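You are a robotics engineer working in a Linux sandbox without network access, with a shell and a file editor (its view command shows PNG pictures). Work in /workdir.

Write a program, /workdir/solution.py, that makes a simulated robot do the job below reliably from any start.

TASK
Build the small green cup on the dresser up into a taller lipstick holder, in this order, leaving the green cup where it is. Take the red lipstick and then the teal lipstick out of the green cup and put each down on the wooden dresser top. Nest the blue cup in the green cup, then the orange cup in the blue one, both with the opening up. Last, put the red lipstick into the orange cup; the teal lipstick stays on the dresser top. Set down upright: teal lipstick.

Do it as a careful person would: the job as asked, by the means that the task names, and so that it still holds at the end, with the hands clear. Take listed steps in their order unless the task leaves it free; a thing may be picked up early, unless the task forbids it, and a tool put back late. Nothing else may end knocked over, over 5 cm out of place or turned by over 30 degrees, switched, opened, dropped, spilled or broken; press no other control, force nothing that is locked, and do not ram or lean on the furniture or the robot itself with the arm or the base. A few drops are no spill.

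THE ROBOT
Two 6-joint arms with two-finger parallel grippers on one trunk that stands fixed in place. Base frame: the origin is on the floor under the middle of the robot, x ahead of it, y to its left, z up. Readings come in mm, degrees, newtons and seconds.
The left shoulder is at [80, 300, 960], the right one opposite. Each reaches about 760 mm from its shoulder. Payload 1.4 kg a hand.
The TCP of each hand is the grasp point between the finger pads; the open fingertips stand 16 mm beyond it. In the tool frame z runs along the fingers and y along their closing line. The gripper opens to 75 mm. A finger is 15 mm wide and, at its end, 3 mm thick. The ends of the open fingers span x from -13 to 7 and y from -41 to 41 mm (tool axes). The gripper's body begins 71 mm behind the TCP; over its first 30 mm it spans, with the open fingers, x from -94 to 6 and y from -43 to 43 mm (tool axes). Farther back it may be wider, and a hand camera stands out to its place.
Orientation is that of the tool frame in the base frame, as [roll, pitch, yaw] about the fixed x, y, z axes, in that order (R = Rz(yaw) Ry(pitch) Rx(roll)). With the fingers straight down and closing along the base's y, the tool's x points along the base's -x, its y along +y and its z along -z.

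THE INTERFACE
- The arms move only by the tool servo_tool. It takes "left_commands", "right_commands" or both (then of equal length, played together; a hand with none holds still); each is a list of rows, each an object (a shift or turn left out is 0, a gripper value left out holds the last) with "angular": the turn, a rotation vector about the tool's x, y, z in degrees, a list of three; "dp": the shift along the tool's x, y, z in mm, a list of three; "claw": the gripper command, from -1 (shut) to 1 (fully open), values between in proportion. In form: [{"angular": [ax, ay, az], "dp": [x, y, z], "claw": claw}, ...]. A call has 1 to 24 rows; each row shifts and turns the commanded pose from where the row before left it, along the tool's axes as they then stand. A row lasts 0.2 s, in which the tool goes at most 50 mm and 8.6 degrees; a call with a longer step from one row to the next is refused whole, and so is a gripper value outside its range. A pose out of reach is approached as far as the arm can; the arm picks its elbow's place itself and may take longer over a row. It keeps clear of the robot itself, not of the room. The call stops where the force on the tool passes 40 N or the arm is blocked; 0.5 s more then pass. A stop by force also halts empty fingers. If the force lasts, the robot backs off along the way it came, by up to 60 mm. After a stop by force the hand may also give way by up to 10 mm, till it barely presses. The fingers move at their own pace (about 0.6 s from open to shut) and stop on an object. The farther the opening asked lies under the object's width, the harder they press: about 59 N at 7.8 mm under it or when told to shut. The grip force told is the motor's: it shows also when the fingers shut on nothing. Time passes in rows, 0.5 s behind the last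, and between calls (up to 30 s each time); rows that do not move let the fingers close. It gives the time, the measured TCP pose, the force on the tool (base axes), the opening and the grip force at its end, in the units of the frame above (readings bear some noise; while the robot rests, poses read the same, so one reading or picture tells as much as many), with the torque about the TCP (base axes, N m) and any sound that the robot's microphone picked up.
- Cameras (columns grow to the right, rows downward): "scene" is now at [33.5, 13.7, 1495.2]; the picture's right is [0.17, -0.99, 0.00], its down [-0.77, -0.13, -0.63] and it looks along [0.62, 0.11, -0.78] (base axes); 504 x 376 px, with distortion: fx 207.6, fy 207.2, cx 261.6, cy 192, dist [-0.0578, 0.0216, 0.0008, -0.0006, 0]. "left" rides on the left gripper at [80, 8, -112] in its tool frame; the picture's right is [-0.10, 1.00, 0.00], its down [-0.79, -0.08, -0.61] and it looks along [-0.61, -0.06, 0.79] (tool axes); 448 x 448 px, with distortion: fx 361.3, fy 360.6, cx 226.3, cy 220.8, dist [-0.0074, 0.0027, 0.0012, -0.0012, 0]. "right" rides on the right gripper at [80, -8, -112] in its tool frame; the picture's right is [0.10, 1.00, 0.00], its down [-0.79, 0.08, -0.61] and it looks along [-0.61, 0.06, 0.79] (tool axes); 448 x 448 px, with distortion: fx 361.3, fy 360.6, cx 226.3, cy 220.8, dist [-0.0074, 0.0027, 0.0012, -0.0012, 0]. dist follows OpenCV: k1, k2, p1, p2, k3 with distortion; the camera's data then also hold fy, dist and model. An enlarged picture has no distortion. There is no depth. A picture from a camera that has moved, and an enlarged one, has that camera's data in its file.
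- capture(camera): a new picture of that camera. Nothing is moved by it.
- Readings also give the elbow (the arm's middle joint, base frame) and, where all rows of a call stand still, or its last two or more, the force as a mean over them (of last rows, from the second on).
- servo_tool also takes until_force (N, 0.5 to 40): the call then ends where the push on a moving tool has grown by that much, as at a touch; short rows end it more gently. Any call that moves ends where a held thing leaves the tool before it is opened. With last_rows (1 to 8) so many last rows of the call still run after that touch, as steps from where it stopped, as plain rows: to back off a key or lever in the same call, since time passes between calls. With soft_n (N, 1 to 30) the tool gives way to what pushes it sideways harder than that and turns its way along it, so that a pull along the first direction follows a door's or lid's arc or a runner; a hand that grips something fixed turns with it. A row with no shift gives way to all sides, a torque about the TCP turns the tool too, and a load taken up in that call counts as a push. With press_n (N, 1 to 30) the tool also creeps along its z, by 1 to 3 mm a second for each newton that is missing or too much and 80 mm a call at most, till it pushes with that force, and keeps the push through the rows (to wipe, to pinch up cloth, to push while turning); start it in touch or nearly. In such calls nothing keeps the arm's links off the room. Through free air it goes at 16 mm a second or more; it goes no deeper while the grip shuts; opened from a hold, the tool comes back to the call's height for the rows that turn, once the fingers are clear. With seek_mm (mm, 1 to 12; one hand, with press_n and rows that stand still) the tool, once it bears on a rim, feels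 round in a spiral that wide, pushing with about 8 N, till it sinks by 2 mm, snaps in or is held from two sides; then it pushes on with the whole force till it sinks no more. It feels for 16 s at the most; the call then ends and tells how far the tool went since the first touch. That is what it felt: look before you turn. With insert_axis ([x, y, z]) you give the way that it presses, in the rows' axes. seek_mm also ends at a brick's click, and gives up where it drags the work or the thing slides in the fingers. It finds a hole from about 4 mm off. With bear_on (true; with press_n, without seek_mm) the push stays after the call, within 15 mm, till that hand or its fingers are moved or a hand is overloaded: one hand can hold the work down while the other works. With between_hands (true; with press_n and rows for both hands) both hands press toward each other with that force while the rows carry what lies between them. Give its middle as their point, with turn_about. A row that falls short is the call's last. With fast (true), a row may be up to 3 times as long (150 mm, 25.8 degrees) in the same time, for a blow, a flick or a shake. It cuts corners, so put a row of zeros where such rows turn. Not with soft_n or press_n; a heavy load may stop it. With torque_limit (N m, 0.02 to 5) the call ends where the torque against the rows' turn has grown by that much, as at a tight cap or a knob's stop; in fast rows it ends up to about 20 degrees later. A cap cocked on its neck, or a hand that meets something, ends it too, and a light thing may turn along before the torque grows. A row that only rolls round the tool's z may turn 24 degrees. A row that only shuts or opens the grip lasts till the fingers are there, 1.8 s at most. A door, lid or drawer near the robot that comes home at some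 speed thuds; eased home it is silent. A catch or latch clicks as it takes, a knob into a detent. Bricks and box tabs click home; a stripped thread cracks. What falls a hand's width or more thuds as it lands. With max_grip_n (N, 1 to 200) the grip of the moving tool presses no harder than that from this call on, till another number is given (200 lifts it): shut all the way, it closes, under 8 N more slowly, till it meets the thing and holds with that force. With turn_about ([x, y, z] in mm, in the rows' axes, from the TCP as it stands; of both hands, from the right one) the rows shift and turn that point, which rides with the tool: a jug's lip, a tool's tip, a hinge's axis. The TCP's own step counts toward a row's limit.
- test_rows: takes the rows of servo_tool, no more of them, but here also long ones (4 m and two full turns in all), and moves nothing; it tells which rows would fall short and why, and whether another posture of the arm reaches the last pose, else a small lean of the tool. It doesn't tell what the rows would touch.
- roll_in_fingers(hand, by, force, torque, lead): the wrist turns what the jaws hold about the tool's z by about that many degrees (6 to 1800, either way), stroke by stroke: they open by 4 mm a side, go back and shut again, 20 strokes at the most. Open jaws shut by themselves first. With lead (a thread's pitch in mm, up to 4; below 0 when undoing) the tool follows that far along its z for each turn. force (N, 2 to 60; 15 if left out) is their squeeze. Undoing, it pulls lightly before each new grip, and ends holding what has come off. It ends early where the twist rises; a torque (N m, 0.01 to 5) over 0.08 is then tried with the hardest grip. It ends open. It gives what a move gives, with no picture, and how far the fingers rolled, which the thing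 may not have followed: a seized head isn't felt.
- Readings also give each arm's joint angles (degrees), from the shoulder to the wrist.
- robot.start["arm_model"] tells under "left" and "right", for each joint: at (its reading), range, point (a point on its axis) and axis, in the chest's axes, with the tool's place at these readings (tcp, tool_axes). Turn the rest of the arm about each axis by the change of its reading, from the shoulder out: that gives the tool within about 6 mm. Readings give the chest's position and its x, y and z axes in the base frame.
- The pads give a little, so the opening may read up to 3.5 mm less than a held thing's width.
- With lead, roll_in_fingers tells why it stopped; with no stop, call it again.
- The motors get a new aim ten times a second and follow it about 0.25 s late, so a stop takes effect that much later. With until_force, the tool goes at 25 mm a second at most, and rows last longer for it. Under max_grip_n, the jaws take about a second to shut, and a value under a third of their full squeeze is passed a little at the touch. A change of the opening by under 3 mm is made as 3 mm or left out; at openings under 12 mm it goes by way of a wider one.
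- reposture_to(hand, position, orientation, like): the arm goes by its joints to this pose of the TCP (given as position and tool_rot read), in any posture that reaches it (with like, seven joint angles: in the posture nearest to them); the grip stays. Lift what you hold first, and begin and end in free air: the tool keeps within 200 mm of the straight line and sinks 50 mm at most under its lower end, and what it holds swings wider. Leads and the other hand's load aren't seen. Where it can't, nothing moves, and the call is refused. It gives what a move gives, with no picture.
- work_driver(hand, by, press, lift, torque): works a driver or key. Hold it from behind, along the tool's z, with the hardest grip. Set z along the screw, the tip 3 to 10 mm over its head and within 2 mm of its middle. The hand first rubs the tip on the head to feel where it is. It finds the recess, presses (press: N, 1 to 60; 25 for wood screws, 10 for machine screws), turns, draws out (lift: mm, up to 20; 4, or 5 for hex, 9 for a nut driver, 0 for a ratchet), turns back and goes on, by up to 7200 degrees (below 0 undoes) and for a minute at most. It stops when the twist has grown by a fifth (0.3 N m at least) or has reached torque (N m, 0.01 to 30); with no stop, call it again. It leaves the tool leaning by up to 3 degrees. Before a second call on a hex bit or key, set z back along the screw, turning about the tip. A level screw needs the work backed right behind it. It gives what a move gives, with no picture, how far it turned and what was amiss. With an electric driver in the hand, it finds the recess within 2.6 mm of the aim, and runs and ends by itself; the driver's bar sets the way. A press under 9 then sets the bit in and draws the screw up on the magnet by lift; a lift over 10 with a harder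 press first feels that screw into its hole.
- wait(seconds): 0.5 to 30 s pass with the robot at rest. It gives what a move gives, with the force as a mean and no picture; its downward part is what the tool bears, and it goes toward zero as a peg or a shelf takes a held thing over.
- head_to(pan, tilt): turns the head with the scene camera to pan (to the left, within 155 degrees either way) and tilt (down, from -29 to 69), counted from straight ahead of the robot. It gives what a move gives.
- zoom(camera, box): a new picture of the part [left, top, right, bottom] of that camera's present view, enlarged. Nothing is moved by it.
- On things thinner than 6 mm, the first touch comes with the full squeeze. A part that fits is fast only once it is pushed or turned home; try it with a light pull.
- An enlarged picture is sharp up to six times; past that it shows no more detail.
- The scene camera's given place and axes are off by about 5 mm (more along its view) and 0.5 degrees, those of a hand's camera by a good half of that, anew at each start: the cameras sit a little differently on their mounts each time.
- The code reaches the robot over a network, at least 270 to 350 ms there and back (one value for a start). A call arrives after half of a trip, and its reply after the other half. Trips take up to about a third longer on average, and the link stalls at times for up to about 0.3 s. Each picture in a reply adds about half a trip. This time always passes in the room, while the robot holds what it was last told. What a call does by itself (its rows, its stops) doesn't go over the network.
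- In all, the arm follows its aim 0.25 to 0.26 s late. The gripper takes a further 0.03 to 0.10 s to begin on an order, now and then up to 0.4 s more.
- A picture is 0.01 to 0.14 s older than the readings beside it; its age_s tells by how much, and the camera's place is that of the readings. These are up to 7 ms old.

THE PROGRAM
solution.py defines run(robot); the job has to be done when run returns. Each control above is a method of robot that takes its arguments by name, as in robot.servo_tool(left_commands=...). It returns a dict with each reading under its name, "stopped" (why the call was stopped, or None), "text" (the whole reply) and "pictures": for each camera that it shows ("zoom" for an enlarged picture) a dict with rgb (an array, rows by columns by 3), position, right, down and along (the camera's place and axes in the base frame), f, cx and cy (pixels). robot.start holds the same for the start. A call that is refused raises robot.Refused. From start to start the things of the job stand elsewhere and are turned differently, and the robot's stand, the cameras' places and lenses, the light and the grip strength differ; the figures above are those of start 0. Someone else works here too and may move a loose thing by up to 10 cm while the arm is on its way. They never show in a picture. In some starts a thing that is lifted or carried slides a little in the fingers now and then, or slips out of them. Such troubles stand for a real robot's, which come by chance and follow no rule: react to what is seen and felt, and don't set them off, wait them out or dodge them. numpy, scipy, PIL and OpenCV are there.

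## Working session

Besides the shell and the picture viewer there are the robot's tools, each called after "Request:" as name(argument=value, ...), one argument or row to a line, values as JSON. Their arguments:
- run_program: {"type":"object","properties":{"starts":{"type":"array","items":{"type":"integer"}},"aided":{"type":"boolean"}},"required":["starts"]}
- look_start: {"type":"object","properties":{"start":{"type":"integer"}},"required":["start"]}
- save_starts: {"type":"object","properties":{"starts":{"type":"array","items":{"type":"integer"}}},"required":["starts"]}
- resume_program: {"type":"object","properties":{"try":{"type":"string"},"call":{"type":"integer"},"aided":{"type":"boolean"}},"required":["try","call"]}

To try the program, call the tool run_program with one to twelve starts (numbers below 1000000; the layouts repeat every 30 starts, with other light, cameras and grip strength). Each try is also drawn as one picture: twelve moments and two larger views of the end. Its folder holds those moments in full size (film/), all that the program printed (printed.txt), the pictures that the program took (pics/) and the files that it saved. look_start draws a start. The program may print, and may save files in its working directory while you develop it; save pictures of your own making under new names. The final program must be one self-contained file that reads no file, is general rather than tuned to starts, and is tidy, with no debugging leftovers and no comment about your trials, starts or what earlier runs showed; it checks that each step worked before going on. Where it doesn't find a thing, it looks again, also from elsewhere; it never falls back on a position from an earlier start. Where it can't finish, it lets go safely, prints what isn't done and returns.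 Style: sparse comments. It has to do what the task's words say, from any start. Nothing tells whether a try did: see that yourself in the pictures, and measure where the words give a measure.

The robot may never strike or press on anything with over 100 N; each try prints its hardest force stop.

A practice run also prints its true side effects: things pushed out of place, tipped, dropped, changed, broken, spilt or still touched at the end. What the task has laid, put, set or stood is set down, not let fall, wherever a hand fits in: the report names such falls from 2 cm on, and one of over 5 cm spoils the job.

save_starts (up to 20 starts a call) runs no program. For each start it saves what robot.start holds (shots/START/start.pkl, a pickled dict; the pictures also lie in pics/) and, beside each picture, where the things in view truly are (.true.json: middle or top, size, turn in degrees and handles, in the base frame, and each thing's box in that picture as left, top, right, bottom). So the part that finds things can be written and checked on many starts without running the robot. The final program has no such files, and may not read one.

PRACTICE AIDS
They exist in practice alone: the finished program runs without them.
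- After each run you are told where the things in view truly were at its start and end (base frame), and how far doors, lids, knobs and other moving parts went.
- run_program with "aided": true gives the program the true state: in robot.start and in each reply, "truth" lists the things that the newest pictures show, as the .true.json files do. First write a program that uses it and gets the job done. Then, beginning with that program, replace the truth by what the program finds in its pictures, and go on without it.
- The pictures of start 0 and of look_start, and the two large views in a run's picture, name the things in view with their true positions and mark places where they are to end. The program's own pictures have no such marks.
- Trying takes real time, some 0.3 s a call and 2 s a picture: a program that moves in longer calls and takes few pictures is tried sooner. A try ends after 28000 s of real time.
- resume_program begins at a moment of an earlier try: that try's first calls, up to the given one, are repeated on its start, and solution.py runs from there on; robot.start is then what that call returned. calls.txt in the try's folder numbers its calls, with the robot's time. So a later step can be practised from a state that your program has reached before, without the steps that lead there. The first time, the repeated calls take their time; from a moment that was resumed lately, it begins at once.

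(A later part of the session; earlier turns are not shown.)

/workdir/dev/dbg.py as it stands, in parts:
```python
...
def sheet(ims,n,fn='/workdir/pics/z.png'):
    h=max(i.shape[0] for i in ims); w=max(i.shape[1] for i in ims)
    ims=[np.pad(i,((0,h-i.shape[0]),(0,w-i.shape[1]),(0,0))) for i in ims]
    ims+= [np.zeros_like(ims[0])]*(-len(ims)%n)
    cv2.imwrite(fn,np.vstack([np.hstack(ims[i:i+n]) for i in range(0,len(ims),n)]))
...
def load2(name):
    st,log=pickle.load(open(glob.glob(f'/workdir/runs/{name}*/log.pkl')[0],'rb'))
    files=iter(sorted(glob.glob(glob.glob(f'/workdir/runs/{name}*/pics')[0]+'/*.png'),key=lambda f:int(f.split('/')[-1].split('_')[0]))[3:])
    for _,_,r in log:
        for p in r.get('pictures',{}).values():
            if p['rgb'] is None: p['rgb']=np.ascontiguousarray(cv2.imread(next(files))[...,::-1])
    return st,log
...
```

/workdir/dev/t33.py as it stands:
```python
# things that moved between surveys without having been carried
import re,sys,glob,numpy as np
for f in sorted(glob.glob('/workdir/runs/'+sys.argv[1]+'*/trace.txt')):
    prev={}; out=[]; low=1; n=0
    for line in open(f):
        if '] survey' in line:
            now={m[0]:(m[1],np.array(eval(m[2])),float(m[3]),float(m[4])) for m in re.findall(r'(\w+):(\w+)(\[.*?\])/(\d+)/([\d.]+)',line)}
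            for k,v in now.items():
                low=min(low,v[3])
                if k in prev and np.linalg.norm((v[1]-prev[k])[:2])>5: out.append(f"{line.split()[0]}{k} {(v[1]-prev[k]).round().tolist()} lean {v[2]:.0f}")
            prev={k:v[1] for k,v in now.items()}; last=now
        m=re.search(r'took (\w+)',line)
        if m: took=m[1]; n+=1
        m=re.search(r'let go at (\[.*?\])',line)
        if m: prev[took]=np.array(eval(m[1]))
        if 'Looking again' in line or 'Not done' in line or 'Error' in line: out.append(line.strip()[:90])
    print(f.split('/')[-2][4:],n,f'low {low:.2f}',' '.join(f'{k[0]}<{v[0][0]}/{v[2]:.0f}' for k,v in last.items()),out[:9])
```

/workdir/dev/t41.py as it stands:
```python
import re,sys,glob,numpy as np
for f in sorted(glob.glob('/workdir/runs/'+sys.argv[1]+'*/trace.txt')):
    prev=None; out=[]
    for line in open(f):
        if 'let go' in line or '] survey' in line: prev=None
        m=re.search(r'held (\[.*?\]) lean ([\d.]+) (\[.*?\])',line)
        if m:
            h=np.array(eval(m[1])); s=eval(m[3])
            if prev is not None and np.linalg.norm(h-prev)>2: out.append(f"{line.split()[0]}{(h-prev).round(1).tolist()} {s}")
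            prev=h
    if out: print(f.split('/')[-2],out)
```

Request:
run_program(
  starts=[9002,9023,9000,9024,9029,9014,9021,9008,9011,9012,103,153],
)

```text
start 9002: the program ran to its end; ended at 269 s after 150 calls; force stops 0; side effects: none; picture: runs/019_start9002/film.png
truly, at the start (base frame, mm): dressing counter top [630.0, -50.0, 840.0], turned -90.0 degrees; dosing cup middle [574.0, 247.0, 870.0], turned -172.0 degrees; stacking cup middle [664.0, 136.0, 865.0], turned -169.0 degrees; stacking cup middle [630.0, -126.0, 865.0], turned -50.0 degrees; hairbrush middle [610.0, -298.0, 854.0], turned -10.0 degrees; face cloth middle [630.0, 421.0, 846.0], its own corners [[546.0, 477.0, 843.0], [546.0, 473.0, 849.0], [723.0, 449.0, 849.0], [723.0, 453.0, 843.0]], 53% lying open; lid middle [662.0, 147.0, 897.0], turned -169.0 degrees; lid middle [666.0, 125.0, 897.0], turned -169.0 degrees; dresser left top drawer middle [724.0, 517.0, 723.0], slid to 0.0 (shut 0.0, open 335.0); hair dryer middle [857.0, -188.0, 876.0], turned -90.0 degrees; dresser middle top drawer middle [724.0, -50.0, 723.0], slid to 0.0 (shut 0.0, open 335.0)
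truly, at the end (base frame, mm): dressing counter top [630.0, -50.0, 840.0], turned -90.0 degrees; lipstick middle [667.0, 311.0, 874.0], turned -156.0 degrees; dosing cup middle [663.0, 132.0, 894.0], turned 170.0 degrees; stacking cup middle [663.0, 132.0, 865.0], turned -176.0 degrees; stacking cup middle [661.0, 132.0, 925.0], turned -48.0 degrees; hairbrush middle [610.0, -298.0, 854.0], turned -10.0 degrees; face cloth middle [630.0, 421.0, 846.0], its own corners [[546.0, 477.0, 843.0], [546.0, 473.0, 849.0], [723.0, 449.0, 849.0], [723.0, 453.0, 843.0]], 53% lying open; lid middle [667.0, 311.0, 891.0], turned -156.0 degrees; lid middle [661.0, 130.0, 957.0], turned -162.0 degrees; steriliser button middle [745.0, 334.0, 866.0], slid to -0.0 (shut 0.0, open 3.0); face cloth middle [630.0, 631.0, 846.0], its own corners [[534.0, 663.0, 843.0], [535.0, 660.0, 849.0], [712.0, 683.0, 849.0], [711.0, 686.0, 843.0]], 53% lying open
truly, parts that move: dresser left top drawer slides from 0 (shut) to 335 (open) mm: 0 at the start, 0 to 0 on the way, 0 at the end; dresser middle top drawer slides from 0 (shut) to 335 (open) mm: 0 at the start, 0 to 0 on the way, 0 at the end; bottle steriliser lid turns from 0 (shut) to 100 (open) degrees: -0 at the start, -0 to -0 on the way, -0 at the end; hot towel cabinet switch turns from 0 (shut) to 18 (open) degrees: -0 at the start, -0 to -0 on the way, -0 at the end; bottle warmer button slides from 0 (shut) to 3 (open) mm: -0 at the start, -0 to -0 on the way, -0 at the end; hair dryer switch turns from 0 (shut) to 18 (open) degrees: -0 at the start, -0 to -0 on the way, -0 at the end; hot towel cabinet door turns from 0 (shut) to 110 (open) degrees: 0 at the start, 0 to 0 on the way, 0 at the end; steriliser button slides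 from 0 (shut) to 3 (open) mm: -0 at the start, -0 to -0 on the way, -0 at the end

start 9023: the program ran to its end; ended at 279 s after 149 calls; force stops 0; side effects: none; picture: runs/019_start9023/film.png
truly, at the start (base frame, mm): dressing counter top [630.0, -100.0, 840.0], turned -90.0 degrees; dosing cup middle [579.0, 251.0, 870.0], turned 23.0 degrees; stacking cup middle [683.0, 59.0, 865.0], turned -13.0 degrees; stacking cup middle [583.0, -78.0, 865.0], turned 72.0 degrees; hairbrush middle [610.0, -348.0, 854.0], turned -10.0 degrees; face cloth middle [630.0, 371.0, 846.0], its own corners [[546.0, 427.0, 843.0], [546.0, 423.0, 849.0], [723.0, 399.0, 849.0], [723.0, 403.0, 843.0]], 53% lying open; face cloth middle [630.0, 581.0, 846.0], its own corners [[534.0, 613.0, 843.0], [535.0, 610.0, 849.0], [712.0, 633.0, 849.0], [711.0, 636.0, 843.0]], 53% lying open; lid middle [686.0, 70.0, 897.0], turned -13.0 degrees; lid middle [680.0, 48.0, 897.0], turned -13.0 degrees; dresser left top drawer middle [724.0, 467.0, 723.0], slid to 0.0 (shut 0.0, open 335.0); dresser middle top drawer middle [724.0, -100.0, 723.0], slid to 0.0 (shut 0.0, open 335.0); hair dryer middle [857.0, -238.0, 876.0], turned -90.0 degrees; bottle steriliser middle [847.0, 291.0, 945.0], turned -102.0 degrees
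truly, at the end (base frame, mm): dressing counter top [630.0, -100.0, 840.0], turned -90.0 degrees; lipstick middle [715.0, 214.0, 874.0], turned 25.0 degrees; dosing cup middle [682.0, 59.0, 895.0], turned 8.0 degrees; stacking cup middle [683.0, 59.0, 865.0], turned -13.0 degrees; stacking cup middle [681.0, 60.0, 929.0], turned 87.0 degrees; hairbrush middle [610.0, -348.0, 854.0], turned -10.0 degrees; face cloth middle [630.0, 371.0, 846.0], its own corners [[546.0, 427.0, 843.0], [546.0, 423.0, 849.0], [723.0, 399.0, 849.0], [723.0, 403.0, 843.0]], 53% lying open; face cloth middle [630.0, 581.0, 846.0], its own corners [[534.0, 613.0, 843.0], [535.0, 610.0, 849.0], [712.0, 633.0, 849.0], [711.0, 636.0, 843.0]], 53% lying open; lid middle [715.0, 214.0, 891.0], turned 25.0 degrees
truly, parts that move: dresser left top drawer slides from 0 (shut) to 335 (open) mm: 0 at the start, 0 to 0 on the way, 0 at the end; dresser middle top drawer slides from 0 (shut) to 335 (open) mm: 0 at the start, 0 to 0 on the way, 0 at the end; bottle steriliser lid turns from 0 (shut) to 100 (open) degrees: -0 at the start, -0 to -0 on the way, -0 at the end; hair dryer switch turns from 0 (shut) to 18 (open) degrees: -0 at the start, -0 to -0 on the way, -0 at the end; bottle warmer button slides from 0 (shut) to 3 (open) mm: -0 at the start, -0 to -0 on the way, -0 at the end; dresser middle second drawer slides from 0 (shut) to 335 (open) mm: 0 at the start, 0 to 0 on the way, 0 at the end; steriliser button slides from 0 (shut) to 3 (open) mm: -0 at the start, -0 to -0 on the way, -0 at the end; hot towel cabinet door turns from 0 (shut) to 110 (open) degrees: 0 at the start, 0 to 0 on the way, 0 at the end

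start 9000: the program ran to its end; ended at 278 s after 156 calls; force stops 0; side effects: none; picture: runs/019_start9000/film.png
truly, at the start (base frame, mm): dressing counter top [630.0, -50.0, 840.0], turned -90.0 degrees; dosing cup middle [667.0, 269.0, 870.0], turned -137.0 degrees; stacking cup middle [649.0, 127.0, 865.0], turned -119.0 degrees; stacking cup middle [586.0, -38.0, 865.0], turned -26.0 degrees; hairbrush middle [610.0, -298.0, 854.0], turned -10.0 degrees; face cloth middle [630.0, 421.0, 846.0], its own corners [[546.0, 477.0, 843.0], [546.0, 473.0, 849.0], [723.0, 449.0, 849.0], [723.0, 453.0, 843.0]], 53% lying open; lid middle [639.0, 133.0, 897.0], turned -119.0 degrees; lid middle [659.0, 121.0, 897.0], turned -119.0 degrees; face cloth middle [630.0, 631.0, 846.0], its own corners [[534.0, 663.0, 843.0], [535.0, 660.0, 849.0], [712.0, 683.0, 849.0], [711.0, 686.0, 843.0]], 53% lying open; dresser left top drawer middle [724.0, 517.0, 723.0], slid to 0.0 (shut 0.0, open 335.0); hair dryer middle [857.0, -188.0, 876.0], turned -90.0 degrees; dresser middle top drawer middle [724.0, -50.0, 723.0], slid to 0.0 (shut 0.0, open 335.0); bottle steriliser middle [847.0, 341.0, 945.0], turned -102.0 degrees
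truly, at the end (base frame, mm): dressing counter top [630.0, -50.0, 840.0], turned -90.0 degrees; lipstick middle [738.0, 230.0, 874.0], turned -104.0 degrees; dosing cup middle [647.0, 128.0, 894.0], turned -153.0 degrees; stacking cup middle [647.0, 128.0, 865.0], turned -120.0 degrees; stacking cup middle [646.0, 128.0, 925.0], turned -12.0 degrees; hairbrush middle [610.0, -298.0, 854.0], turned -10.0 degrees; face cloth middle [630.0, 421.0, 846.0], its own corners [[546.0, 477.0, 843.0], [546.0, 473.0, 849.0], [723.0, 449.0, 849.0], [723.0, 453.0, 843.0]], 53% lying open; lid middle [647.0, 127.0, 957.0], turned -112.0 degrees
truly, parts that move: dresser left top drawer slides from 0 (shut) to 335 (open) mm: 0 at the start, 0 to 0 on the way, 0 at the end; dresser middle top drawer slides from 0 (shut) to 335 (open) mm: 0 at the start, 0 to 0 on the way, 0 at the end; steriliser button slides from 0 (shut) to 3 (open) mm: -0 at the start, -0 to -0 on the way, -0 at the end; bottle steriliser lid turns from 0 (shut) to 100 (open) degrees: -0 at the start, -0 to -0 on the way, -0 at the end; bottle warmer button slides from 0 (shut) to 3 (open) mm: -0 at the start, -0 to -0 on the way, -0 at the end; hair dryer switch turns from 0 (shut) to 18 (open) degrees: -0 at the start, -0 to -0 on the way, -0 at the end; dresser middle second drawer slides from 0 (shut) to 335 (open) mm: 0 at the start, 0 to 0 on the way, 0 at the end

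start 9024: the program ran to its end; ended at 285 s after 149 calls; force stops 0; side effects: none; picture: runs/019_start9024/film.png
truly, at the start (base frame, mm): dressing counter top [630.0, -150.0, 840.0], turned -90.0 degrees; dosing cup middle [603.0, 136.0, 870.0], turned -156.0 degrees; stacking cup middle [657.0, -19.0, 865.0], turned -119.0 degrees; stacking cup middle [646.0, -122.0, 865.0], turned 67.0 degrees; hairbrush middle [610.0, -398.0, 854.0], turned -10.0 degrees; face cloth middle [630.0, 321.0, 846.0], its own corners [[546.0, 377.0, 843.0], [546.0, 373.0, 849.0], [723.0, 349.0, 849.0], [723.0, 353.0, 843.0]], 53% lying open; face cloth middle [630.0, 531.0, 846.0], its own corners [[534.0, 563.0, 843.0], [535.0, 560.0, 849.0], [712.0, 583.0, 849.0], [711.0, 586.0, 843.0]], 53% lying open; dresser left top drawer middle [724.0, 417.0, 723.0], slid to 0.0 (shut 0.0, open 335.0); lid middle [647.0, -13.0, 897.0], turned -119.0 degrees; lid middle [667.0, -25.0, 897.0], turned -119.0 degrees; dresser middle top drawer middle [724.0, -150.0, 723.0], slid to 0.0 (shut 0.0, open 335.0); hot towel cabinet door middle [739.0, 528.0, 981.0], turned to 0.0 degrees (shut 0.0, open 110.0); hair dryer middle [857.0, -288.0, 876.0], turned -90.0 degrees
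truly, at the end (base frame, mm): dressing counter top [630.0, -150.0, 840.0], turned -90.0 degrees; lipstick middle [726.0, -133.0, 874.0], turned -136.0 degrees; dosing cup middle [650.0, -19.0, 895.0], turned -170.0 degrees; stacking cup middle [650.0, -19.0, 865.0], turned -120.0 degrees; stacking cup middle [649.0, -20.0, 925.0], turned 82.0 degrees; hairbrush middle [610.0, -398.0, 854.0], turned -10.0 degrees; face cloth middle [630.0, 321.0, 846.0], its own corners [[546.0, 377.0, 843.0], [546.0, 373.0, 849.0], [723.0, 349.0, 849.0], [723.0, 353.0, 843.0]], 53% lying open; face cloth middle [630.0, 531.0, 846.0], its own corners [[534.0, 563.0, 843.0], [535.0, 560.0, 849.0], [712.0, 583.0, 849.0], [711.0, 586.0, 843.0]], 53% lying open
truly, parts that move: dresser left top drawer slides from 0 (shut) to 335 (open) mm: 0 at the start, 0 to 0 on the way, 0 at the end; dresser middle top drawer slides from 0 (shut) to 335 (open) mm: 0 at the start, 0 to 0 on the way, 0 at the end; hot towel cabinet door turns from 0 (shut) to 110 (open) degrees: 0 at the start, 0 to 0 on the way, 0 at the end; bottle warmer button slides from 0 (shut) to 3 (open) mm: -0 at the start, -0 to -0 on the way, -0 at the end; bottle steriliser lid turns from 0 (shut) to 100 (open) degrees: -0 at the start, -0 to -0 on the way, -0 at the end; hot towel cabinet switch turns from 0 (shut) to 18 (open) degrees: -0 at the start, -0 to -0 on the way, -0 at the end; steriliser button slides from 0 (shut) to 3 (open) mm: -0 at the start, -0 to -0 on the way, -0 at the end; dresser middle second drawer slides from 0 (shut) to 335 (open) mm: 0 at the start, 0 to 0 on the way, 0 at the end

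start 9029: the program ran to its end; ended at 266 s after 149 calls; force stops 0; side effects: none; picture: runs/019_start9029/film.png
truly, at the start (base frame, mm): dressing counter top [580.0, -100.0, 840.0], turned -90.0 degrees; dosing cup middle [566.0, 194.0, 870.0], turned -169.0 degrees; stacking cup middle [573.0, 45.0, 865.0], turned -33.0 degrees; stacking cup middle [620.0, -154.0, 865.0], turned 72.0 degrees; hairbrush middle [560.0, -348.0, 854.0], turned -10.0 degrees; face cloth middle [580.0, 371.0, 846.0], its own corners [[496.0, 427.0, 843.0], [496.0, 423.0, 849.0], [673.0, 399.0, 849.0], [673.0, 403.0, 843.0]], 53% lying open; lid middle [579.0, 55.0, 897.0], turned -33.0 degrees; lid middle [567.0, 35.0, 897.0], turned -33.0 degrees; face cloth middle [580.0, 581.0, 846.0], its own corners [[484.0, 613.0, 843.0], [485.0, 610.0, 849.0], [662.0, 633.0, 849.0], [661.0, 636.0, 843.0]], 53% lying open; dresser left top drawer middle [674.0, 467.0, 723.0], slid to 0.0 (shut 0.0, open 335.0); hair dryer middle [807.0, -238.0, 876.0], turned -90.0 degrees; dresser middle top drawer middle [674.0, -100.0, 723.0], slid to 0.0 (shut 0.0, open 335.0); bottle steriliser middle [797.0, 291.0, 945.0], turned -102.0 degrees; hot towel cabinet door middle [689.0, 578.0, 981.0], turned to 0.0 degrees (shut 0.0, open 110.0); bottle steriliser lid middle [798.0, 290.0, 1058.0], turned to -0.0 degrees (shut 0.0, open 100.0)
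truly, at the end (base frame, mm): lipstick middle [574.0, 45.0, 945.0], turned -40.0 degrees; dressing counter top [580.0, -100.0, 840.0], turned -90.0 degrees; lipstick middle [643.0, 153.0, 874.0], turned -18.0 degrees; dosing cup middle [575.0, 46.0, 894.0], turned 175.0 degrees; stacking cup middle [575.0, 46.0, 865.0], turned -34.0 degrees; stacking cup middle [574.0, 46.0, 929.0], turned 94.0 degrees; hairbrush middle [560.0, -348.0, 854.0], turned -10.0 degrees; face cloth middle [580.0, 371.0, 846.0], its own corners [[496.0, 427.0, 843.0], [496.0, 423.0, 849.0], [673.0, 399.0, 849.0], [673.0, 403.0, 843.0]], 53% lying open; face cloth middle [580.0, 581.0, 846.0], its own corners [[484.0, 613.0, 843.0], [485.0, 610.0, 849.0], [662.0, 633.0, 849.0], [661.0, 636.0, 843.0]], 53% lying open; lid middle [643.0, 153.0, 891.0], turned -18.0 degrees; lid middle [574.0, 45.0, 961.0], turned -40.0 degrees
truly, parts that move: dresser left top drawer slides from 0 (shut) to 335 (open) mm: 0 at the start, 0 to 0 on the way, 0 at the end; dresser middle top drawer slides from 0 (shut) to 335 (open) mm: 0 at the start, 0 to 0 on the way, 0 at the end; hot towel cabinet door turns from 0 (shut) to 110 (open) degrees: 0 at the start, 0 to 0 on the way, 0 at the end; bottle steriliser lid turns from 0 (shut) to 100 (open) degrees: -0 at the start, -0 to -0 on the way, -0 at the end; steriliser button slides from 0 (shut) to 3 (open) mm: -0 at the start, -0 to -0 on the way, -0 at the end; hot towel cabinet switch turns from 0 (shut) to 18 (open) degrees: -0 at the start, -0 to -0 on the way, -0 at the end; hair dryer switch turns from 0 (shut) to 18 (open) degrees: -0 at the start, -0 to -0 on the way, -0 at the end; bottle warmer button slides from 0 (shut) to 3 (open) mm: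 -0 at the start, -0 to -0 on the way, -0 at the end

start 9014: the program ran to its end; ended at 280 s after 160 calls; force stops 0; side effects: none; picture: runs/019_start9014/film.png
truly, at the start (base frame, mm): dressing counter top [630.0, -50.0, 840.0], turned -90.0 degrees; dosing cup middle [658.0, 254.0, 870.0], turned -143.0 degrees; stacking cup middle [692.0, 24.0, 865.0], turned 17.0 degrees; stacking cup middle [556.0, -74.0, 865.0], turned 12.0 degrees; hairbrush middle [610.0, -298.0, 854.0], turned -10.0 degrees; face cloth middle [630.0, 421.0, 846.0], its own corners [[546.0, 477.0, 843.0], [546.0, 473.0, 849.0], [723.0, 449.0, 849.0], [723.0, 453.0, 843.0]], 53% lying open; lid middle [689.0, 35.0, 897.0], turned 17.0 degrees; lid middle [695.0, 13.0, 897.0], turned 17.0 degrees; dresser left top drawer middle [724.0, 517.0, 723.0], slid to 0.0 (shut 0.0, open 335.0); hair dryer middle [857.0, -188.0, 876.0], turned -90.0 degrees; dresser middle top drawer middle [724.0, -50.0, 723.0], slid to 0.0 (shut 0.0, open 335.0); bottle steriliser middle [847.0, 341.0, 945.0], turned -102.0 degrees
truly, at the end (base frame, mm): dressing counter top [630.0, -50.0, 840.0], turned -90.0 degrees; lipstick middle [645.0, -83.0, 874.0], turned 3.0 degrees; dosing cup middle [689.0, 24.0, 893.0], turned -166.0 degrees; stacking cup middle [690.0, 24.0, 865.0], turned 17.0 degrees; stacking cup middle [687.0, 24.0, 930.0], turned 27.0 degrees; hairbrush middle [610.0, -298.0, 854.0], turned -10.0 degrees; face cloth middle [630.0, 421.0, 846.0], its own corners [[546.0, 477.0, 843.0], [546.0, 473.0, 849.0], [723.0, 449.0, 849.0], [723.0, 453.0, 843.0]], 53% lying open; lid middle [645.0, -83.0, 891.0], turned 3.0 degrees
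truly, parts that move: dresser left top drawer slides from 0 (shut) to 335 (open) mm: 0 at the start, 0 to 0 on the way, 0 at the end; dresser middle top drawer slides from 0 (shut) to 335 (open) mm: 0 at the start, 0 to 0 on the way, 0 at the end; steriliser button slides from 0 (shut) to 3 (open) mm: -0 at the start, -0 to -0 on the way, -0 at the end; bottle steriliser lid turns from 0 (shut) to 100 (open) degrees: -0 at the start, -0 to -0 on the way, -0 at the end; dresser middle second drawer slides from 0 (shut) to 335 (open) mm: 0 at the start, 0 to 0 on the way, 0 at the end; bottle warmer button slides from 0 (shut) to 3 (open) mm: -0 at the start, -0 to -0 on the way, -0 at the end; hot towel cabinet door turns from 0 (shut) to 110 (open) degrees: 0 at the start, 0 to 0 on the way, 0 at the end; hair dryer switch turns from 0 (shut) to 18 (open) degrees: -0 at the start, -0 to -0 on the way, -0 at the end

start 9021: the program ran to its end; ended at 295 s after 152 calls; force stops 0; side effects: none; picture: runs/019_start9021/film.png
truly, at the start (base frame, mm): dressing counter top [580.0, -50.0, 840.0], turned -90.0 degrees; dosing cup middle [544.0, 261.0, 870.0], turned -49.0 degrees; stacking cup middle [557.0, 150.0, 865.0], turned 90.0 degrees; stacking cup middle [568.0, -117.0, 865.0], turned 118.0 degrees; hairbrush middle [560.0, -298.0, 854.0], turned -10.0 degrees; lid middle [545.0, 150.0, 897.0], turned 90.0 degrees; face cloth middle [580.0, 421.0, 846.0], its own corners [[496.0, 477.0, 843.0], [496.0, 473.0, 849.0], [673.0, 449.0, 849.0], [673.0, 453.0, 843.0]], 53% lying open; lid middle [569.0, 150.0, 897.0], turned 90.0 degrees; face cloth middle [580.0, 631.0, 846.0], its own corners [[484.0, 663.0, 843.0], [485.0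, 660.0, 849.0], [662.0, 683.0, 849.0], [661.0, 686.0, 843.0]], 53% lying open; dresser left top drawer middle [674.0, 517.0, 723.0], slid to 0.0 (shut 0.0, open 335.0); hair dryer middle [807.0, -188.0, 876.0], turned -90.0 degrees; clip-in hair piece middle [572.0, -653.0, 841.0], its own corners [[537.0, -540.0, 841.0], [530.0, -761.0, 841.0], [600.0, -766.0, 842.0], [607.0, -545.0, 841.0]], 100% lying open; bottle steriliser middle [797.0, 341.0, 945.0], turned -102.0 degrees; dresser middle top drawer middle [674.0, -50.0, 723.0], slid to 0.0 (shut 0.0, open 335.0); straightener arm middle [787.0, -500.0, 889.0], turned to -0.0 degrees (shut 0.0, open 8.0); bottle steriliser lid middle [798.0, 340.0, 1058.0], turned to -0.0 degrees (shut 0.0, open 100.0)
truly, at the end (base frame, mm): lipstick middle [551.0, 152.0, 940.0], turned 91.0 degrees; dressing counter top [580.0, -50.0, 840.0], turned -90.0 degrees; lipstick middle [640.0, 268.0, 874.0], turned 104.0 degrees; dosing cup middle [555.0, 150.0, 894.0], turned -47.0 degrees; stacking cup middle [556.0, 150.0, 865.0], turned 90.0 degrees; stacking cup middle [554.0, 151.0, 924.0], turned 135.0 degrees; hairbrush middle [560.0, -298.0, 854.0], turned -10.0 degrees; face cloth middle [580.0, 421.0, 846.0], its own corners [[496.0, 477.0, 843.0], [496.0, 473.0, 849.0], [673.0, 449.0, 849.0], [673.0, 453.0, 843.0]], 53% lying open; lid middle [550.0, 152.0, 956.0], turned 91.0 degrees; lid middle [640.0, 268.0, 891.0], turned 104.0 degrees; steriliser button middle [695.0, 334.0, 866.0], slid to -0.0 (shut 0.0, open 3.0); face cloth middle [580.0, 631.0, 846.0], its own corners [[484.0, 663.0, 843.0], [485.0, 660.0, 849.0], [662.0, 683.0, 849.0], [661.0, 686.0, 843.0]], 53% lying open; clip-in hair piece middle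 [572.0, -653.0, 841.0], its own corners [[537.0, -540.0, 841.0], [530.0, -761.0, 841.0], [600.0, -766.0, 842.0], [607.0, -545.0, 841.0]], 100% lying open
truly, parts that move: dresser left top drawer slides from 0 (shut) to 335 (open) mm: 0 at the start, 0 to 0 on the way, 0 at the end; dresser middle top drawer slides from 0 (shut) to 335 (open) mm: 0 at the start, 0 to 0 on the way, 0 at the end; straightener arm turns from 0 (shut) to 8 (open) degrees: -0 at the start, -0 to -0 on the way, -0 at the end; bottle steriliser lid turns from 0 (shut) to 100 (open) degrees: -0 at the start, -0 to -0 on the way, -0 at the end; steriliser button slides from 0 (shut) to 3 (open) mm: -0 at the start, -0 to -0 on the way, -0 at the end; hot towel cabinet switch turns from 0 (shut) to 18 (open) degrees: -0 at the start, -0 to -0 on the way, -0 at the end; bottle warmer button slides from 0 (shut) to 3 (open) mm: -0 at the start, -0 to -0 on the way, -0 at the end; dresser middle second drawer slides from 0 (shut) to 335 (open) mm: 0 at the start, 0 to 0 on the way, 0 at the end

start 9008: the program ran to its end; ended at 282 s after 153 calls; force stops 0; side effects: none; picture: runs/019_start9008/film.png
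truly, at the start (base frame, mm): dressing counter top [580.0, -100.0, 840.0], turned -90.0 degrees; dosing cup middle [526.0, 115.0, 870.0], turned -152.0 degrees; stacking cup middle [638.0, 72.0, 865.0], turned 156.0 degrees; stacking cup middle [562.0, -171.0, 865.0], turned 101.0 degrees; hairbrush middle [560.0, -348.0, 854.0], turned -10.0 degrees; face cloth middle [580.0, 371.0, 846.0], its own corners [[496.0, 427.0, 843.0], [496.0, 423.0, 849.0], [673.0, 399.0, 849.0], [673.0, 403.0, 843.0]], 53% lying open; lid middle [643.0, 83.0, 897.0], turned 156.0 degrees; lid middle [633.0, 61.0, 897.0], turned 156.0 degrees; face cloth middle [580.0, 581.0, 846.0], its own corners [[484.0, 613.0, 843.0], [485.0, 610.0, 849.0], [662.0, 633.0, 849.0], [661.0, 636.0, 843.0]], 53% lying open; hot towel cabinet switch middle [696.0, 470.0, 867.0], turned to -0.0 degrees (shut 0.0, open 18.0); dresser left top drawer middle [674.0, 467.0, 723.0], slid to 0.0 (shut 0.0, open 335.0); hair dryer middle [807.0, -238.0, 876.0], turned -90.0 degrees; dresser middle top drawer middle [674.0, -100.0, 723.0], slid to 0.0 (shut 0.0, open 335.0); bottle steriliser middle [797.0, 291.0, 945.0], turned -102.0 degrees; hot towel cabinet door middle [689.0, 578.0, 981.0], turned to 0.0 degrees (shut 0.0, open 110.0); bottle steriliser lid middle [798.0, 290.0, 1058.0], turned to -0.0 degrees (shut 0.0, open 100.0)
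truly, at the end (base frame, mm): lipstick middle [633.0, 68.0, 940.0], turned 133.0 degrees; dressing counter top [580.0, -100.0, 840.0], turned -90.0 degrees; lipstick middle [640.0, 154.0, 874.0], turned -176.0 degrees; dosing cup middle [635.0, 69.0, 894.0], turned -156.0 degrees; stacking cup middle [636.0, 70.0, 865.0], turned 154.0 degrees; stacking cup middle [634.0, 69.0, 925.0], turned 130.0 degrees; hairbrush middle [560.0, -348.0, 854.0], turned -10.0 degrees; face cloth middle [580.0, 371.0, 846.0], its own corners [[496.0, 427.0, 843.0], [496.0, 423.0, 849.0], [673.0, 399.0, 849.0], [673.0, 403.0, 843.0]], 53% lying open; face cloth middle [580.0, 581.0, 846.0], its own corners [[484.0, 613.0, 843.0], [485.0, 610.0, 849.0], [662.0, 633.0, 849.0], [661.0, 636.0, 843.0]], 53% lying open; lid middle [640.0, 154.0, 891.0], turned -176.0 degrees; lid middle [633.0, 68.0, 957.0], turned 133.0 degrees; hot towel cabinet door middle [689.0, 578.0, 981.0], turned to 0.0 degrees (shut 0.0, open 110.0); dresser left top drawer middle [674.0, 467.0, 723.0], slid to 0.0 (shut 0.0, open 335.0)
truly, parts that move: hot towel cabinet switch turns from 0 (shut) to 18 (open) degrees: -0 at the start, -0 to -0 on the way, -0 at the end; dresser left top drawer slides from 0 (shut) to 335 (open) mm: 0 at the start, 0 to 0 on the way, 0 at the end; dresser middle top drawer slides from 0 (shut) to 335 (open) mm: 0 at the start, 0 to 0 on the way, 0 at the end; hot towel cabinet door turns from 0 (shut) to 110 (open) degrees: 0 at the start, 0 to 0 on the way, 0 at the end; bottle steriliser lid turns from 0 (shut) to 100 (open) degrees: -0 at the start, -0 to -0 on the way, -0 at the end; steriliser button slides from 0 (shut) to 3 (open) mm: -0 at the start, -0 to -0 on the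 way, -0 at the end; dresser middle second drawer slides from 0 (shut) to 335 (open) mm: 0 at the start, 0 to 0 on the way, 0 at the end; bottle warmer button slides from 0 (shut) to 3 (open) mm: -0 at the start, -0 to -0 on the way, -0 at the end

start 9011: the program ran to its end; ended at 269 s after 153 calls; force stops 0; side effects: none; picture: runs/019_start9011/film.png
truly, at the start (base frame, mm): dressing counter top [580.0, -100.0, 840.0], turned -90.0 degrees; dosing cup middle [558.0, 240.0, 870.0], turned -52.0 degrees; stacking cup middle [556.0, 40.0, 865.0], turned 44.0 degrees; stacking cup middle [627.0, -171.0, 865.0], turned -132.0 degrees; hairbrush middle [560.0, -348.0, 854.0], turned -10.0 degrees; face cloth middle [580.0, 371.0, 846.0], its own corners [[496.0, 427.0, 843.0], [496.0, 423.0, 849.0], [673.0, 399.0, 849.0], [673.0, 403.0, 843.0]], 53% lying open; lid middle [548.0, 48.0, 897.0], turned 44.0 degrees; lid middle [564.0, 32.0, 897.0], turned 44.0 degrees; face cloth middle [580.0, 581.0, 846.0], its own corners [[484.0, 613.0, 843.0], [485.0, 610.0, 849.0], [662.0, 633.0, 849.0], [661.0, 636.0, 843.0]], 53% lying open; dresser left top drawer middle [674.0, 467.0, 723.0], slid to 0.0 (shut 0.0, open 335.0); hair dryer middle [807.0, -238.0, 876.0], turned -90.0 degrees; dresser middle top drawer middle [674.0, -100.0, 723.0], slid to 0.0 (shut 0.0, open 335.0); bottle steriliser middle [797.0, 291.0, 945.0], turned -102.0 degrees; hot towel cabinet door middle [689.0, 578.0, 981.0], turned to 0.0 degrees (shut 0.0, open 110.0); bottle steriliser lid middle [798.0, 290.0, 1058.0], turned to -0.0 degrees (shut 0.0, open 100.0); clip-in hair piece middle [572.0, -703.0, 841.0], its own corners [[537.0, -590.0, 841.0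], [530.0, -811.0, 841.0], [600.0, -816.0, 842.0], [607.0, -595.0, 841.0]], 100% lying open
truly, at the end (base frame, mm): lipstick middle [548.0, 41.0, 939.0], turned 54.0 degrees; dressing counter top [580.0, -100.0, 840.0], turned -90.0 degrees; lipstick middle [666.0, -35.0, 874.0], turned 38.0 degrees; dosing cup middle [551.0, 40.0, 894.0], turned -73.0 degrees; stacking cup middle [551.0, 40.0, 865.0], turned 45.0 degrees; stacking cup middle [550.0, 40.0, 924.0], turned -109.0 degrees; hairbrush middle [560.0, -348.0, 854.0], turned -10.0 degrees; face cloth middle [580.0, 371.0, 846.0], its own corners [[496.0, 427.0, 843.0], [496.0, 423.0, 849.0], [673.0, 399.0, 849.0], [673.0, 403.0, 843.0]], 53% lying open; face cloth middle [580.0, 581.0, 846.0], its own corners [[484.0, 613.0, 843.0], [485.0, 610.0, 849.0], [662.0, 633.0, 849.0], [661.0, 636.0, 843.0]], 53% lying open; lid middle [548.0, 41.0, 956.0], turned 54.0 degrees
truly, parts that move: dresser left top drawer slides from 0 (shut) to 335 (open) mm: 0 at the start, 0 to 0 on the way, 0 at the end; dresser middle top drawer slides from 0 (shut) to 335 (open) mm: 0 at the start, 0 to 0 on the way, 0 at the end; hot towel cabinet door turns from 0 (shut) to 110 (open) degrees: 0 at the start, 0 to 0 on the way, 0 at the end; bottle steriliser lid turns from 0 (shut) to 100 (open) degrees: -0 at the start, -0 to -0 on the way, -0 at the end; steriliser button slides from 0 (shut) to 3 (open) mm: -0 at the start, -0 to -0 on the way, -0 at the end; hot towel cabinet switch turns from 0 (shut) to 18 (open) degrees: -0 at the start, -0 to -0 on the way, -0 at the end; hair dryer switch turns from 0 (shut) to 18 (open) degrees: -0 at the start, -0 to -0 on the way, -0 at the end; bottle warmer button slides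 from 0 (shut) to 3 (open) mm: -0 at the start, -0 to -0 on the way, -0 at the end

start 9012: the program ran to its end; ended at 295 s after 153 calls; force stops 0; side effects: none; picture: runs/019_start9012/film.png
truly, at the start (base frame, mm): dressing counter top [630.0, -150.0, 840.0], turned -90.0 degrees; dosing cup middle [683.0, 99.0, 870.0], turned -11.0 degrees; stacking cup middle [559.0, -64.0, 865.0], turned 82.0 degrees; stacking cup middle [670.0, -200.0, 865.0], turned 132.0 degrees; hairbrush middle [610.0, -398.0, 854.0], turned -10.0 degrees; face cloth middle [630.0, 321.0, 846.0], its own corners [[546.0, 377.0, 843.0], [546.0, 373.0, 849.0], [723.0, 349.0, 849.0], [723.0, 353.0, 843.0]], 53% lying open; lid middle [548.0, -62.0, 897.0], turned 82.0 degrees; lid middle [570.0, -65.0, 897.0], turned 82.0 degrees; face cloth middle [630.0, 531.0, 846.0], its own corners [[534.0, 563.0, 843.0], [535.0, 560.0, 849.0], [712.0, 583.0, 849.0], [711.0, 586.0, 843.0]], 53% lying open; dresser left top drawer middle [724.0, 417.0, 723.0], slid to 0.0 (shut 0.0, open 335.0); dresser middle top drawer middle [724.0, -150.0, 723.0], slid to 0.0 (shut 0.0, open 335.0); hair dryer middle [857.0, -288.0, 876.0], turned -90.0 degrees; hot towel cabinet door middle [739.0, 528.0, 981.0], turned to 0.0 degrees (shut 0.0, open 110.0)
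truly, at the end (base frame, mm): lipstick middle [556.0, -66.0, 940.0], turned 90.0 degrees; dressing counter top [630.0, -150.0, 840.0], turned -90.0 degrees; lipstick middle [675.0, 5.0, 874.0], turned 100.0 degrees; dosing cup middle [554.0, -65.0, 894.0], turned -35.0 degrees; stacking cup middle [555.0, -65.0, 865.0], turned 84.0 degrees; stacking cup middle [554.0, -65.0, 925.0], turned 147.0 degrees; hairbrush middle [610.0, -398.0, 854.0], turned -10.0 degrees; face cloth middle [630.0, 321.0, 846.0], its own corners [[546.0, 377.0, 843.0], [546.0, 373.0, 849.0], [723.0, 349.0, 849.0], [723.0, 353.0, 843.0]], 53% lying open; lid middle [556.0, -66.0, 957.0], turned 90.0 degrees; face cloth middle [630.0, 531.0, 846.0], its own corners [[534.0, 563.0, 843.0], [535.0, 560.0, 849.0], [712.0, 583.0, 849.0], [711.0, 586.0, 843.0]], 53% lying open
truly, parts that move: dresser left top drawer slides from 0 (shut) to 335 (open) mm: 0 at the start, 0 to 0 on the way, 0 at the end; dresser middle top drawer slides from 0 (shut) to 335 (open) mm: 0 at the start, 0 to 0 on the way, 0 at the end; hot towel cabinet door turns from 0 (shut) to 110 (open) degrees: 0 at the start, 0 to 0 on the way, 0 at the end; hair dryer switch turns from 0 (shut) to 18 (open) degrees: -0 at the start, -0 to -0 on the way, -0 at the end; dresser middle second drawer slides from 0 (shut) to 335 (open) mm: 0 at the start, 0 to 0 on the way, 0 at the end; steriliser button slides from 0 (shut) to 3 (open) mm: -0 at the start, -0 to -0 on the way, -0 at the end; bottle warmer button slides from 0 (shut) to 3 (open) mm: -0 at the start, -0 to -0 on the way, -0 at the end; bottle steriliser lid turns from 0 (shut) to 100 (open) degrees: -0 at the start, -0 to -0 on the way, -0 at the end

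start 103: the program ran to its end; ended at 267 s after 144 calls; force stops 0; side effects: none; picture: runs/019_start103/film.png
truly, at the start (base frame, mm): dressing counter top [630.0, -100.0, 840.0], turned -90.0 degrees; dosing cup middle [679.0, 233.0, 870.0], turned -97.0 degrees; stacking cup middle [688.0, -8.0, 865.0], turned 19.0 degrees; stacking cup middle [596.0, -197.0, 865.0], turned 5.0 degrees; hairbrush middle [610.0, -348.0, 854.0], turned -10.0 degrees; face cloth middle [630.0, 371.0, 846.0], its own corners [[546.0, 427.0, 843.0], [546.0, 423.0, 849.0], [723.0, 399.0, 849.0], [723.0, 403.0, 843.0]], 53% lying open; face cloth middle [630.0, 581.0, 846.0], its own corners [[534.0, 613.0, 843.0], [535.0, 610.0, 849.0], [712.0, 633.0, 849.0], [711.0, 636.0, 843.0]], 53% lying open; dresser left top drawer middle [724.0, 467.0, 723.0], slid to 0.0 (shut 0.0, open 335.0); lid middle [692.0, -19.0, 897.0], turned 19.0 degrees; lid middle [684.0, 3.0, 897.0], turned 19.0 degrees; dresser middle top drawer middle [724.0, -100.0, 723.0], slid to 0.0 (shut 0.0, open 335.0); hair dryer middle [857.0, -238.0, 876.0], turned -90.0 degrees; bottle steriliser middle [847.0, 291.0, 945.0], turned -102.0 degrees
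truly, at the end (base frame, mm): lipstick middle [684.0, -12.0, 938.0], turned 28.0 degrees; dressing counter top [630.0, -100.0, 840.0], turned -90.0 degrees; lipstick middle [721.0, -129.0, 874.0], turned -3.0 degrees; dosing cup middle [683.0, -10.0, 893.0], turned -120.0 degrees; stacking cup middle [684.0, -10.0, 865.0], turned 19.0 degrees; stacking cup middle [683.0, -10.0, 923.0], turned 23.0 degrees; hairbrush middle [610.0, -348.0, 854.0], turned -10.0 degrees; face cloth middle [630.0, 371.0, 846.0], its own corners [[546.0, 427.0, 843.0], [546.0, 423.0, 849.0], [723.0, 399.0, 849.0], [723.0, 403.0, 843.0]], 53% lying open; face cloth middle [630.0, 581.0, 846.0], its own corners [[534.0, 613.0, 843.0], [535.0, 610.0, 849.0], [712.0, 633.0, 849.0], [711.0, 636.0, 843.0]], 53% lying open
truly, parts that move: dresser left top drawer slides from 0 (shut) to 335 (open) mm: 0 at the start, 0 to 0 on the way, 0 at the end; dresser middle top drawer slides from 0 (shut) to 335 (open) mm: 0 at the start, 0 to 0 on the way, 0 at the end; bottle steriliser lid turns from 0 (shut) to 100 (open) degrees: -0 at the start, -0 to -0 on the way, -0 at the end; dresser middle second drawer slides from 0 (shut) to 335 (open) mm: 0 at the start, 0 to 0 on the way, 0 at the end; bottle warmer button slides from 0 (shut) to 3 (open) mm: -0 at the start, -0 to -0 on the way, -0 at the end; steriliser button slides from 0 (shut) to 3 (open) mm: -0 at the start, -0 to -0 on the way, -0 at the end; hot towel cabinet door turns from 0 (shut) to 110 (open) degrees: 0 at the start, 0 to 0 on the way, 0 at the end; hair dryer switch turns from 0 (shut) to 18 (open) degrees: -0 at the start, -0 to -0 on the way, -0 at the end

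start 153: the program ran to its end; ended at 264 s after 152 calls; force stops 0; side effects: none; picture: runs/019_start153/film.png
truly, at the start (base frame, mm): dosing cup middle [555.0, 155.0, 870.0], turned 112.0 degrees; stacking cup middle [604.0, 45.0, 865.0], turned 24.0 degrees; stacking cup middle [563.0, -79.0, 865.0], turned -41.0 degrees; hairbrush middle [560.0, -348.0, 854.0], turned -10.0 degrees; face cloth middle [580.0, 371.0, 846.0], its own corners [[496.0, 427.0, 843.0], [496.0, 423.0, 849.0], [673.0, 399.0, 849.0], [673.0, 403.0, 843.0]], 53% lying open; lid middle [599.0, 56.0, 897.0], turned 24.0 degrees; face cloth middle [580.0, 581.0, 846.0], its own corners [[484.0, 613.0, 843.0], [485.0, 610.0, 849.0], [662.0, 633.0, 849.0], [661.0, 636.0, 843.0]], 53% lying open; lid middle [609.0, 35.0, 897.0], turned 24.0 degrees; hot towel cabinet switch middle [696.0, 470.0, 867.0], turned to -0.0 degrees (shut 0.0, open 18.0); dresser left top drawer middle [674.0, 467.0, 723.0], slid to 0.0 (shut 0.0, open 335.0); hair dryer middle [807.0, -238.0, 876.0], turned -90.0 degrees; dresser middle top drawer middle [674.0, -100.0, 723.0], slid to 0.0 (shut 0.0, open 335.0); bottle steriliser middle [797.0, 291.0, 945.0], turned -102.0 degrees; hot towel cabinet door middle [689.0, 578.0, 981.0], turned to 0.0 degrees (shut 0.0, open 110.0); hair dryer switch middle [814.0, -190.0, 877.0], turned to -0.0 degrees (shut 0.0, open 18.0); bottle steriliser lid middle [798.0, 290.0, 1058.0], turned to -0.0 degrees (shut 0.0, open 100.0)
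truly, at the end (base frame, mm): lipstick middle [605.0, 44.0, 946.0], turned 47.0 degrees; dressing counter top [580.0, -100.0, 840.0], turned -90.0 degrees; lipstick middle [652.0, -58.0, 874.0], turned 17.0 degrees; dosing cup middle [607.0, 42.0, 894.0], turned 105.0 degrees; stacking cup middle [608.0, 42.0, 865.0], turned 25.0 degrees; stacking cup middle [607.0, 42.0, 931.0], turned -25.0 degrees; hairbrush middle [560.0, -348.0, 854.0], turned -10.0 degrees; face cloth middle [580.0, 371.0, 846.0], its own corners [[496.0, 427.0, 843.0], [496.0, 423.0, 849.0], [673.0, 399.0, 849.0], [673.0, 403.0, 843.0]], 53% lying open; face cloth middle [580.0, 581.0, 846.0], its own corners [[484.0, 613.0, 843.0], [485.0, 610.0, 849.0], [662.0, 633.0, 849.0], [661.0, 636.0, 843.0]], 53% lying open; hot towel cabinet switch middle [696.0, 470.0, 867.0], turned to -0.0 degrees (shut 0.0, open 18.0); lid middle [604.0, 45.0, 963.0], turned 47.0 degrees
truly, parts that move: hot towel cabinet switch turns from 0 (shut) to 18 (open) degrees: -0 at the start, -0 to -0 on the way, -0 at the end; dresser left top drawer slides from 0 (shut) to 335 (open) mm: 0 at the start, 0 to 0 on the way, 0 at the end; dresser middle top drawer slides from 0 (shut) to 335 (open) mm: 0 at the start, 0 to 0 on the way, 0 at the end; hot towel cabinet door turns from 0 (shut) to 110 (open) degrees: 0 at the start, 0 to 0 on the way, 0 at the end; hair dryer switch turns from 0 (shut) to 18 (open) degrees: -0 at the start, -0 to -0 on the way, -0 at the end; bottle steriliser lid turns from 0 (shut) to 100 (open) degrees: -0 at the start, -0 to -0 on the way, -0 at the end; steriliser button slides from 0 (shut) to 3 (open) mm: -0 at the start, -0 to -0 on the way, -0 at the end; bottle warmer button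 slides from 0 (shut) to 3 (open) mm: -0 at the start, -0 to -0 on the way, -0 at the end
```

```bash
cd /workdir/dev; python3 t33.py 019; python3 t41.py 019; grep -hE "lower of" ../runs/019_*/trace.txt | awk '{ if ($0 ~ /87[0-9]\.[0-9]\] side/) print }' | sed 's/ Fz.*//' | cut -c1-170; python3 - <<'E'
from dbg import *
ims=[]
for d in sorted(glob.glob('/workdir/runs/019_*')):
    name=d.split('/')[-1]; st,log=load2(name)
    Z=[l[2]['pictures']['zoom'] for l in log if l[0]=='zoom']; last=[i for i,z in enumerate(Z) if z['f']<600][-1]
    im=Z[last]['rgb'][70:260,100:420,::-1].copy(); cv2.putText(im,name[9:],(3,14),0,0.5,(255,255,255),1); ims.append(im)
sheet(ims,4)
E
```

```text
start103 5 low 0.86 g<N/0 b<g/0 o<b/1 t<N/0 r<o/0 []
start153 5 low 0.81 g<N/0 b<g/2 o<b/3 t<N/0 r<o/0 ['[71]teal [5.0, -2.0, -0.0] lean 0']
start9000 5 low 0.80 g<N/0 b<g/1 o<b/0 t<N/0 r<o/0 ['[36]red [5.0, -4.0, 0.0] lean 0']
start9002 5 low 0.81 g<N/0 b<g/1 o<b/2 t<N/0 r<o/0 ['[36]teal [-5.0, -5.0, -0.0] lean 0']
start9008 5 low 0.81 g<N/0 b<g/1 o<b/1 t<N/0 r<o/0 []
start9011 5 low 0.87 g<N/0 b<g/1 o<b/1 t<N/0 r<o/0 ['[71]teal [5.0, 4.0, 0.0] lean 0']
start9012 5 low 0.82 g<N/0 b<g/0 o<b/1 t<N/0 r<o/0 []
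start9014 5 low 0.84 g<N/0 b<g/3 o<b/1 t<N/0 r<o/0 ['[34]red [6.0, -5.0, -0.0] lean 0']
start9021 5 low 0.81 g<N/0 b<g/2 o<b/2 t<N/0 r<o/0 []
start9023 5 low 0.86 g<N/0 b<g/2 o<b/1 t<N/0 r<o/0 ['[149]red [-4.0, 4.0, 0.0] lean 0']
start9024 5 low 0.87 g<N/0 b<g/0 o<b/1 t<N/0 r<o/0 []
start9029 5 low 0.83 g<N/0 b<g/1 o<b/0 t<N/0 r<o/0 []
019_start153 ['[31][2.2, 0.1, 1.3] [0.64, 0.89, 3.43, 2.47]']
019_start9000 ['[21][5.1, -0.2, 1.4] [0.42, 0.82, 1.34, 5.28]']
019_start9002 ['[107][-8.9, -1.3, 7.5] [0.18, 0.94, 4.69, 11.69]']
[28]     lower of 7.0: [-3.8, -6.2, -6.7, -7.2, -7.5, -7.1] middle [604.9, 80.4, 877.7] side [2.4, -1.4] lean 0.9
[54]     lower of 7.6: [-1.9, -5.7, -9.3, -8.9, -9.1, -9.1] middle [710.4, -128.1, 876.0] side [1.6, 1.3] lean 0.7
[36]     lower of 4.2: [-3.7, -5.5, -6.2, -6.0, -5.9] middle [651.9, 140.1, 875.9] side [5.0, -1.2] lean 2.8
[64]     lower of 8.7: [-2.3, -4.4, -6.7, -8.4, -8.7, -8.5, -8.5] middle [667.5, -56.7, 878.1] side [3.7, -3.1] lean 2.3
[29]     lower of 7.2: [-0.1, -4.7, -5.7, -5.8, -5.4, -5.6] middle [698.8, 32.9, 879.2] side [5.5, -2.4] lean 2.3
[63]     lower of 5.4: [-3.4, -4.8, -5.0, -5.1, -4.7] middle [740.1, 231.4, 878.3] side [4.0, 0.5] lean 0.8
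[29]     lower of 6.4: [-0.9, -2.7, -6.2, -6.7, -6.7, -6.6] middle [650.7, 258.8, 877.7] side [4.9, -1.0] lean 1.6
[56]     lower of 7.5: [-1.4, -6.2, -6.6, -7.1, -6.9] middle [651.3, 320.8, 878.2] side [2.4, 0.2] lean 0.1
[32]     lower of 11.5: [-2.0, -5.6, -10.9, -12.8, -13.1, -12.9, -12.8] middle [681.9, -54.3, 876.3] side [1.8, 0.9] lean 0.8
[58]     lower of 7.4: [-3.1, -6.5, -7.9, -7.7, -8.2, -8.1] middle [636.7, 154.5, 877.2] side [4.0, -1.4] lean 1.2
[28]     lower of 4.5: [-1.1, -3.8, -4.3, -4.2, -4.2] middle [638.2, 139.8, 878.4] side [6.1, -1.1] lean 1.7
[64]     lower of 9.6: [-3.9, -8.2, -10.7, -11.9, -12.2, -12.3, -11.9] middle [666.0, -39.7, 875.4] side [4.0, 1.4] lean 1.0
[29]     lower of 4.0: [-2.9, -3.3, -3.1, -2.7] middle [740.2, -158.0, 878.9] side [3.5, 0.6] lean 0.6
[54]     lower of 3.5: [-1.6, -3.6, -3.8, -3.5, -3.3] middle [682.8, -10.4, 877.6] side [6.0, -3.2] lean 1.6
[27]     lower of 7.5: [-1.8, -6.1, -7.0, -6.5, -6.1] middle [758.1, 168.5, 879.2] side [5.2, -1.3] lean 1.7
[62]     lower of 8.2: [-2.0, -7.2, -7.1, -7.1, -6.9] middle [649.7, -85.7, 878.9] side [2.4, -1.7] lean 1.0
[28]     lower of 5.1: [-2.8, -5.1, -5.3, -5.2, -4.7] middle [637.9, 49.2, 878.0] side [6.2, -2.4] lean 1.4
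[56]     lower of 7.7: [-2.9, -6.0, -7.9, -7.8, -7.7, -7.5] middle [637.1, 275.6, 877.6] side [4.9, -0.2] lean 1.4
[57]     lower of 5.9: [-1.4, -5.7, -5.8, -5.2, -5.2] middle [715.1, 214.4, 878.2] side [5.2, -0.7] lean 1.9
[27]     lower of 2.5: [-0.1, -2.2, -2.3, -2.6, -2.1] middle [697.6, 64.2, 878.0] side [2.5, -1.3] lean 1.4
[55]     lower of 2.0: [-0.6, -0.9, -0.2] middle [725.8, -130.3, 879.5] side [1.4, 2.0] lean 0.2
[28]     lower of 1.9: [-1.4, -3.5, -4.0, -3.9, -3.9] middle [666.7, -39.6, 875.7] side [5.5, 1.9] lean 1.4
[60]     lower of 6.9: [-1.9, -6.2, -7.9, -9.2, -9.2, -9.3, -9.2] middle [637.5, 156.5, 875.9] side [5.1, -1.3] lean 2.3
```

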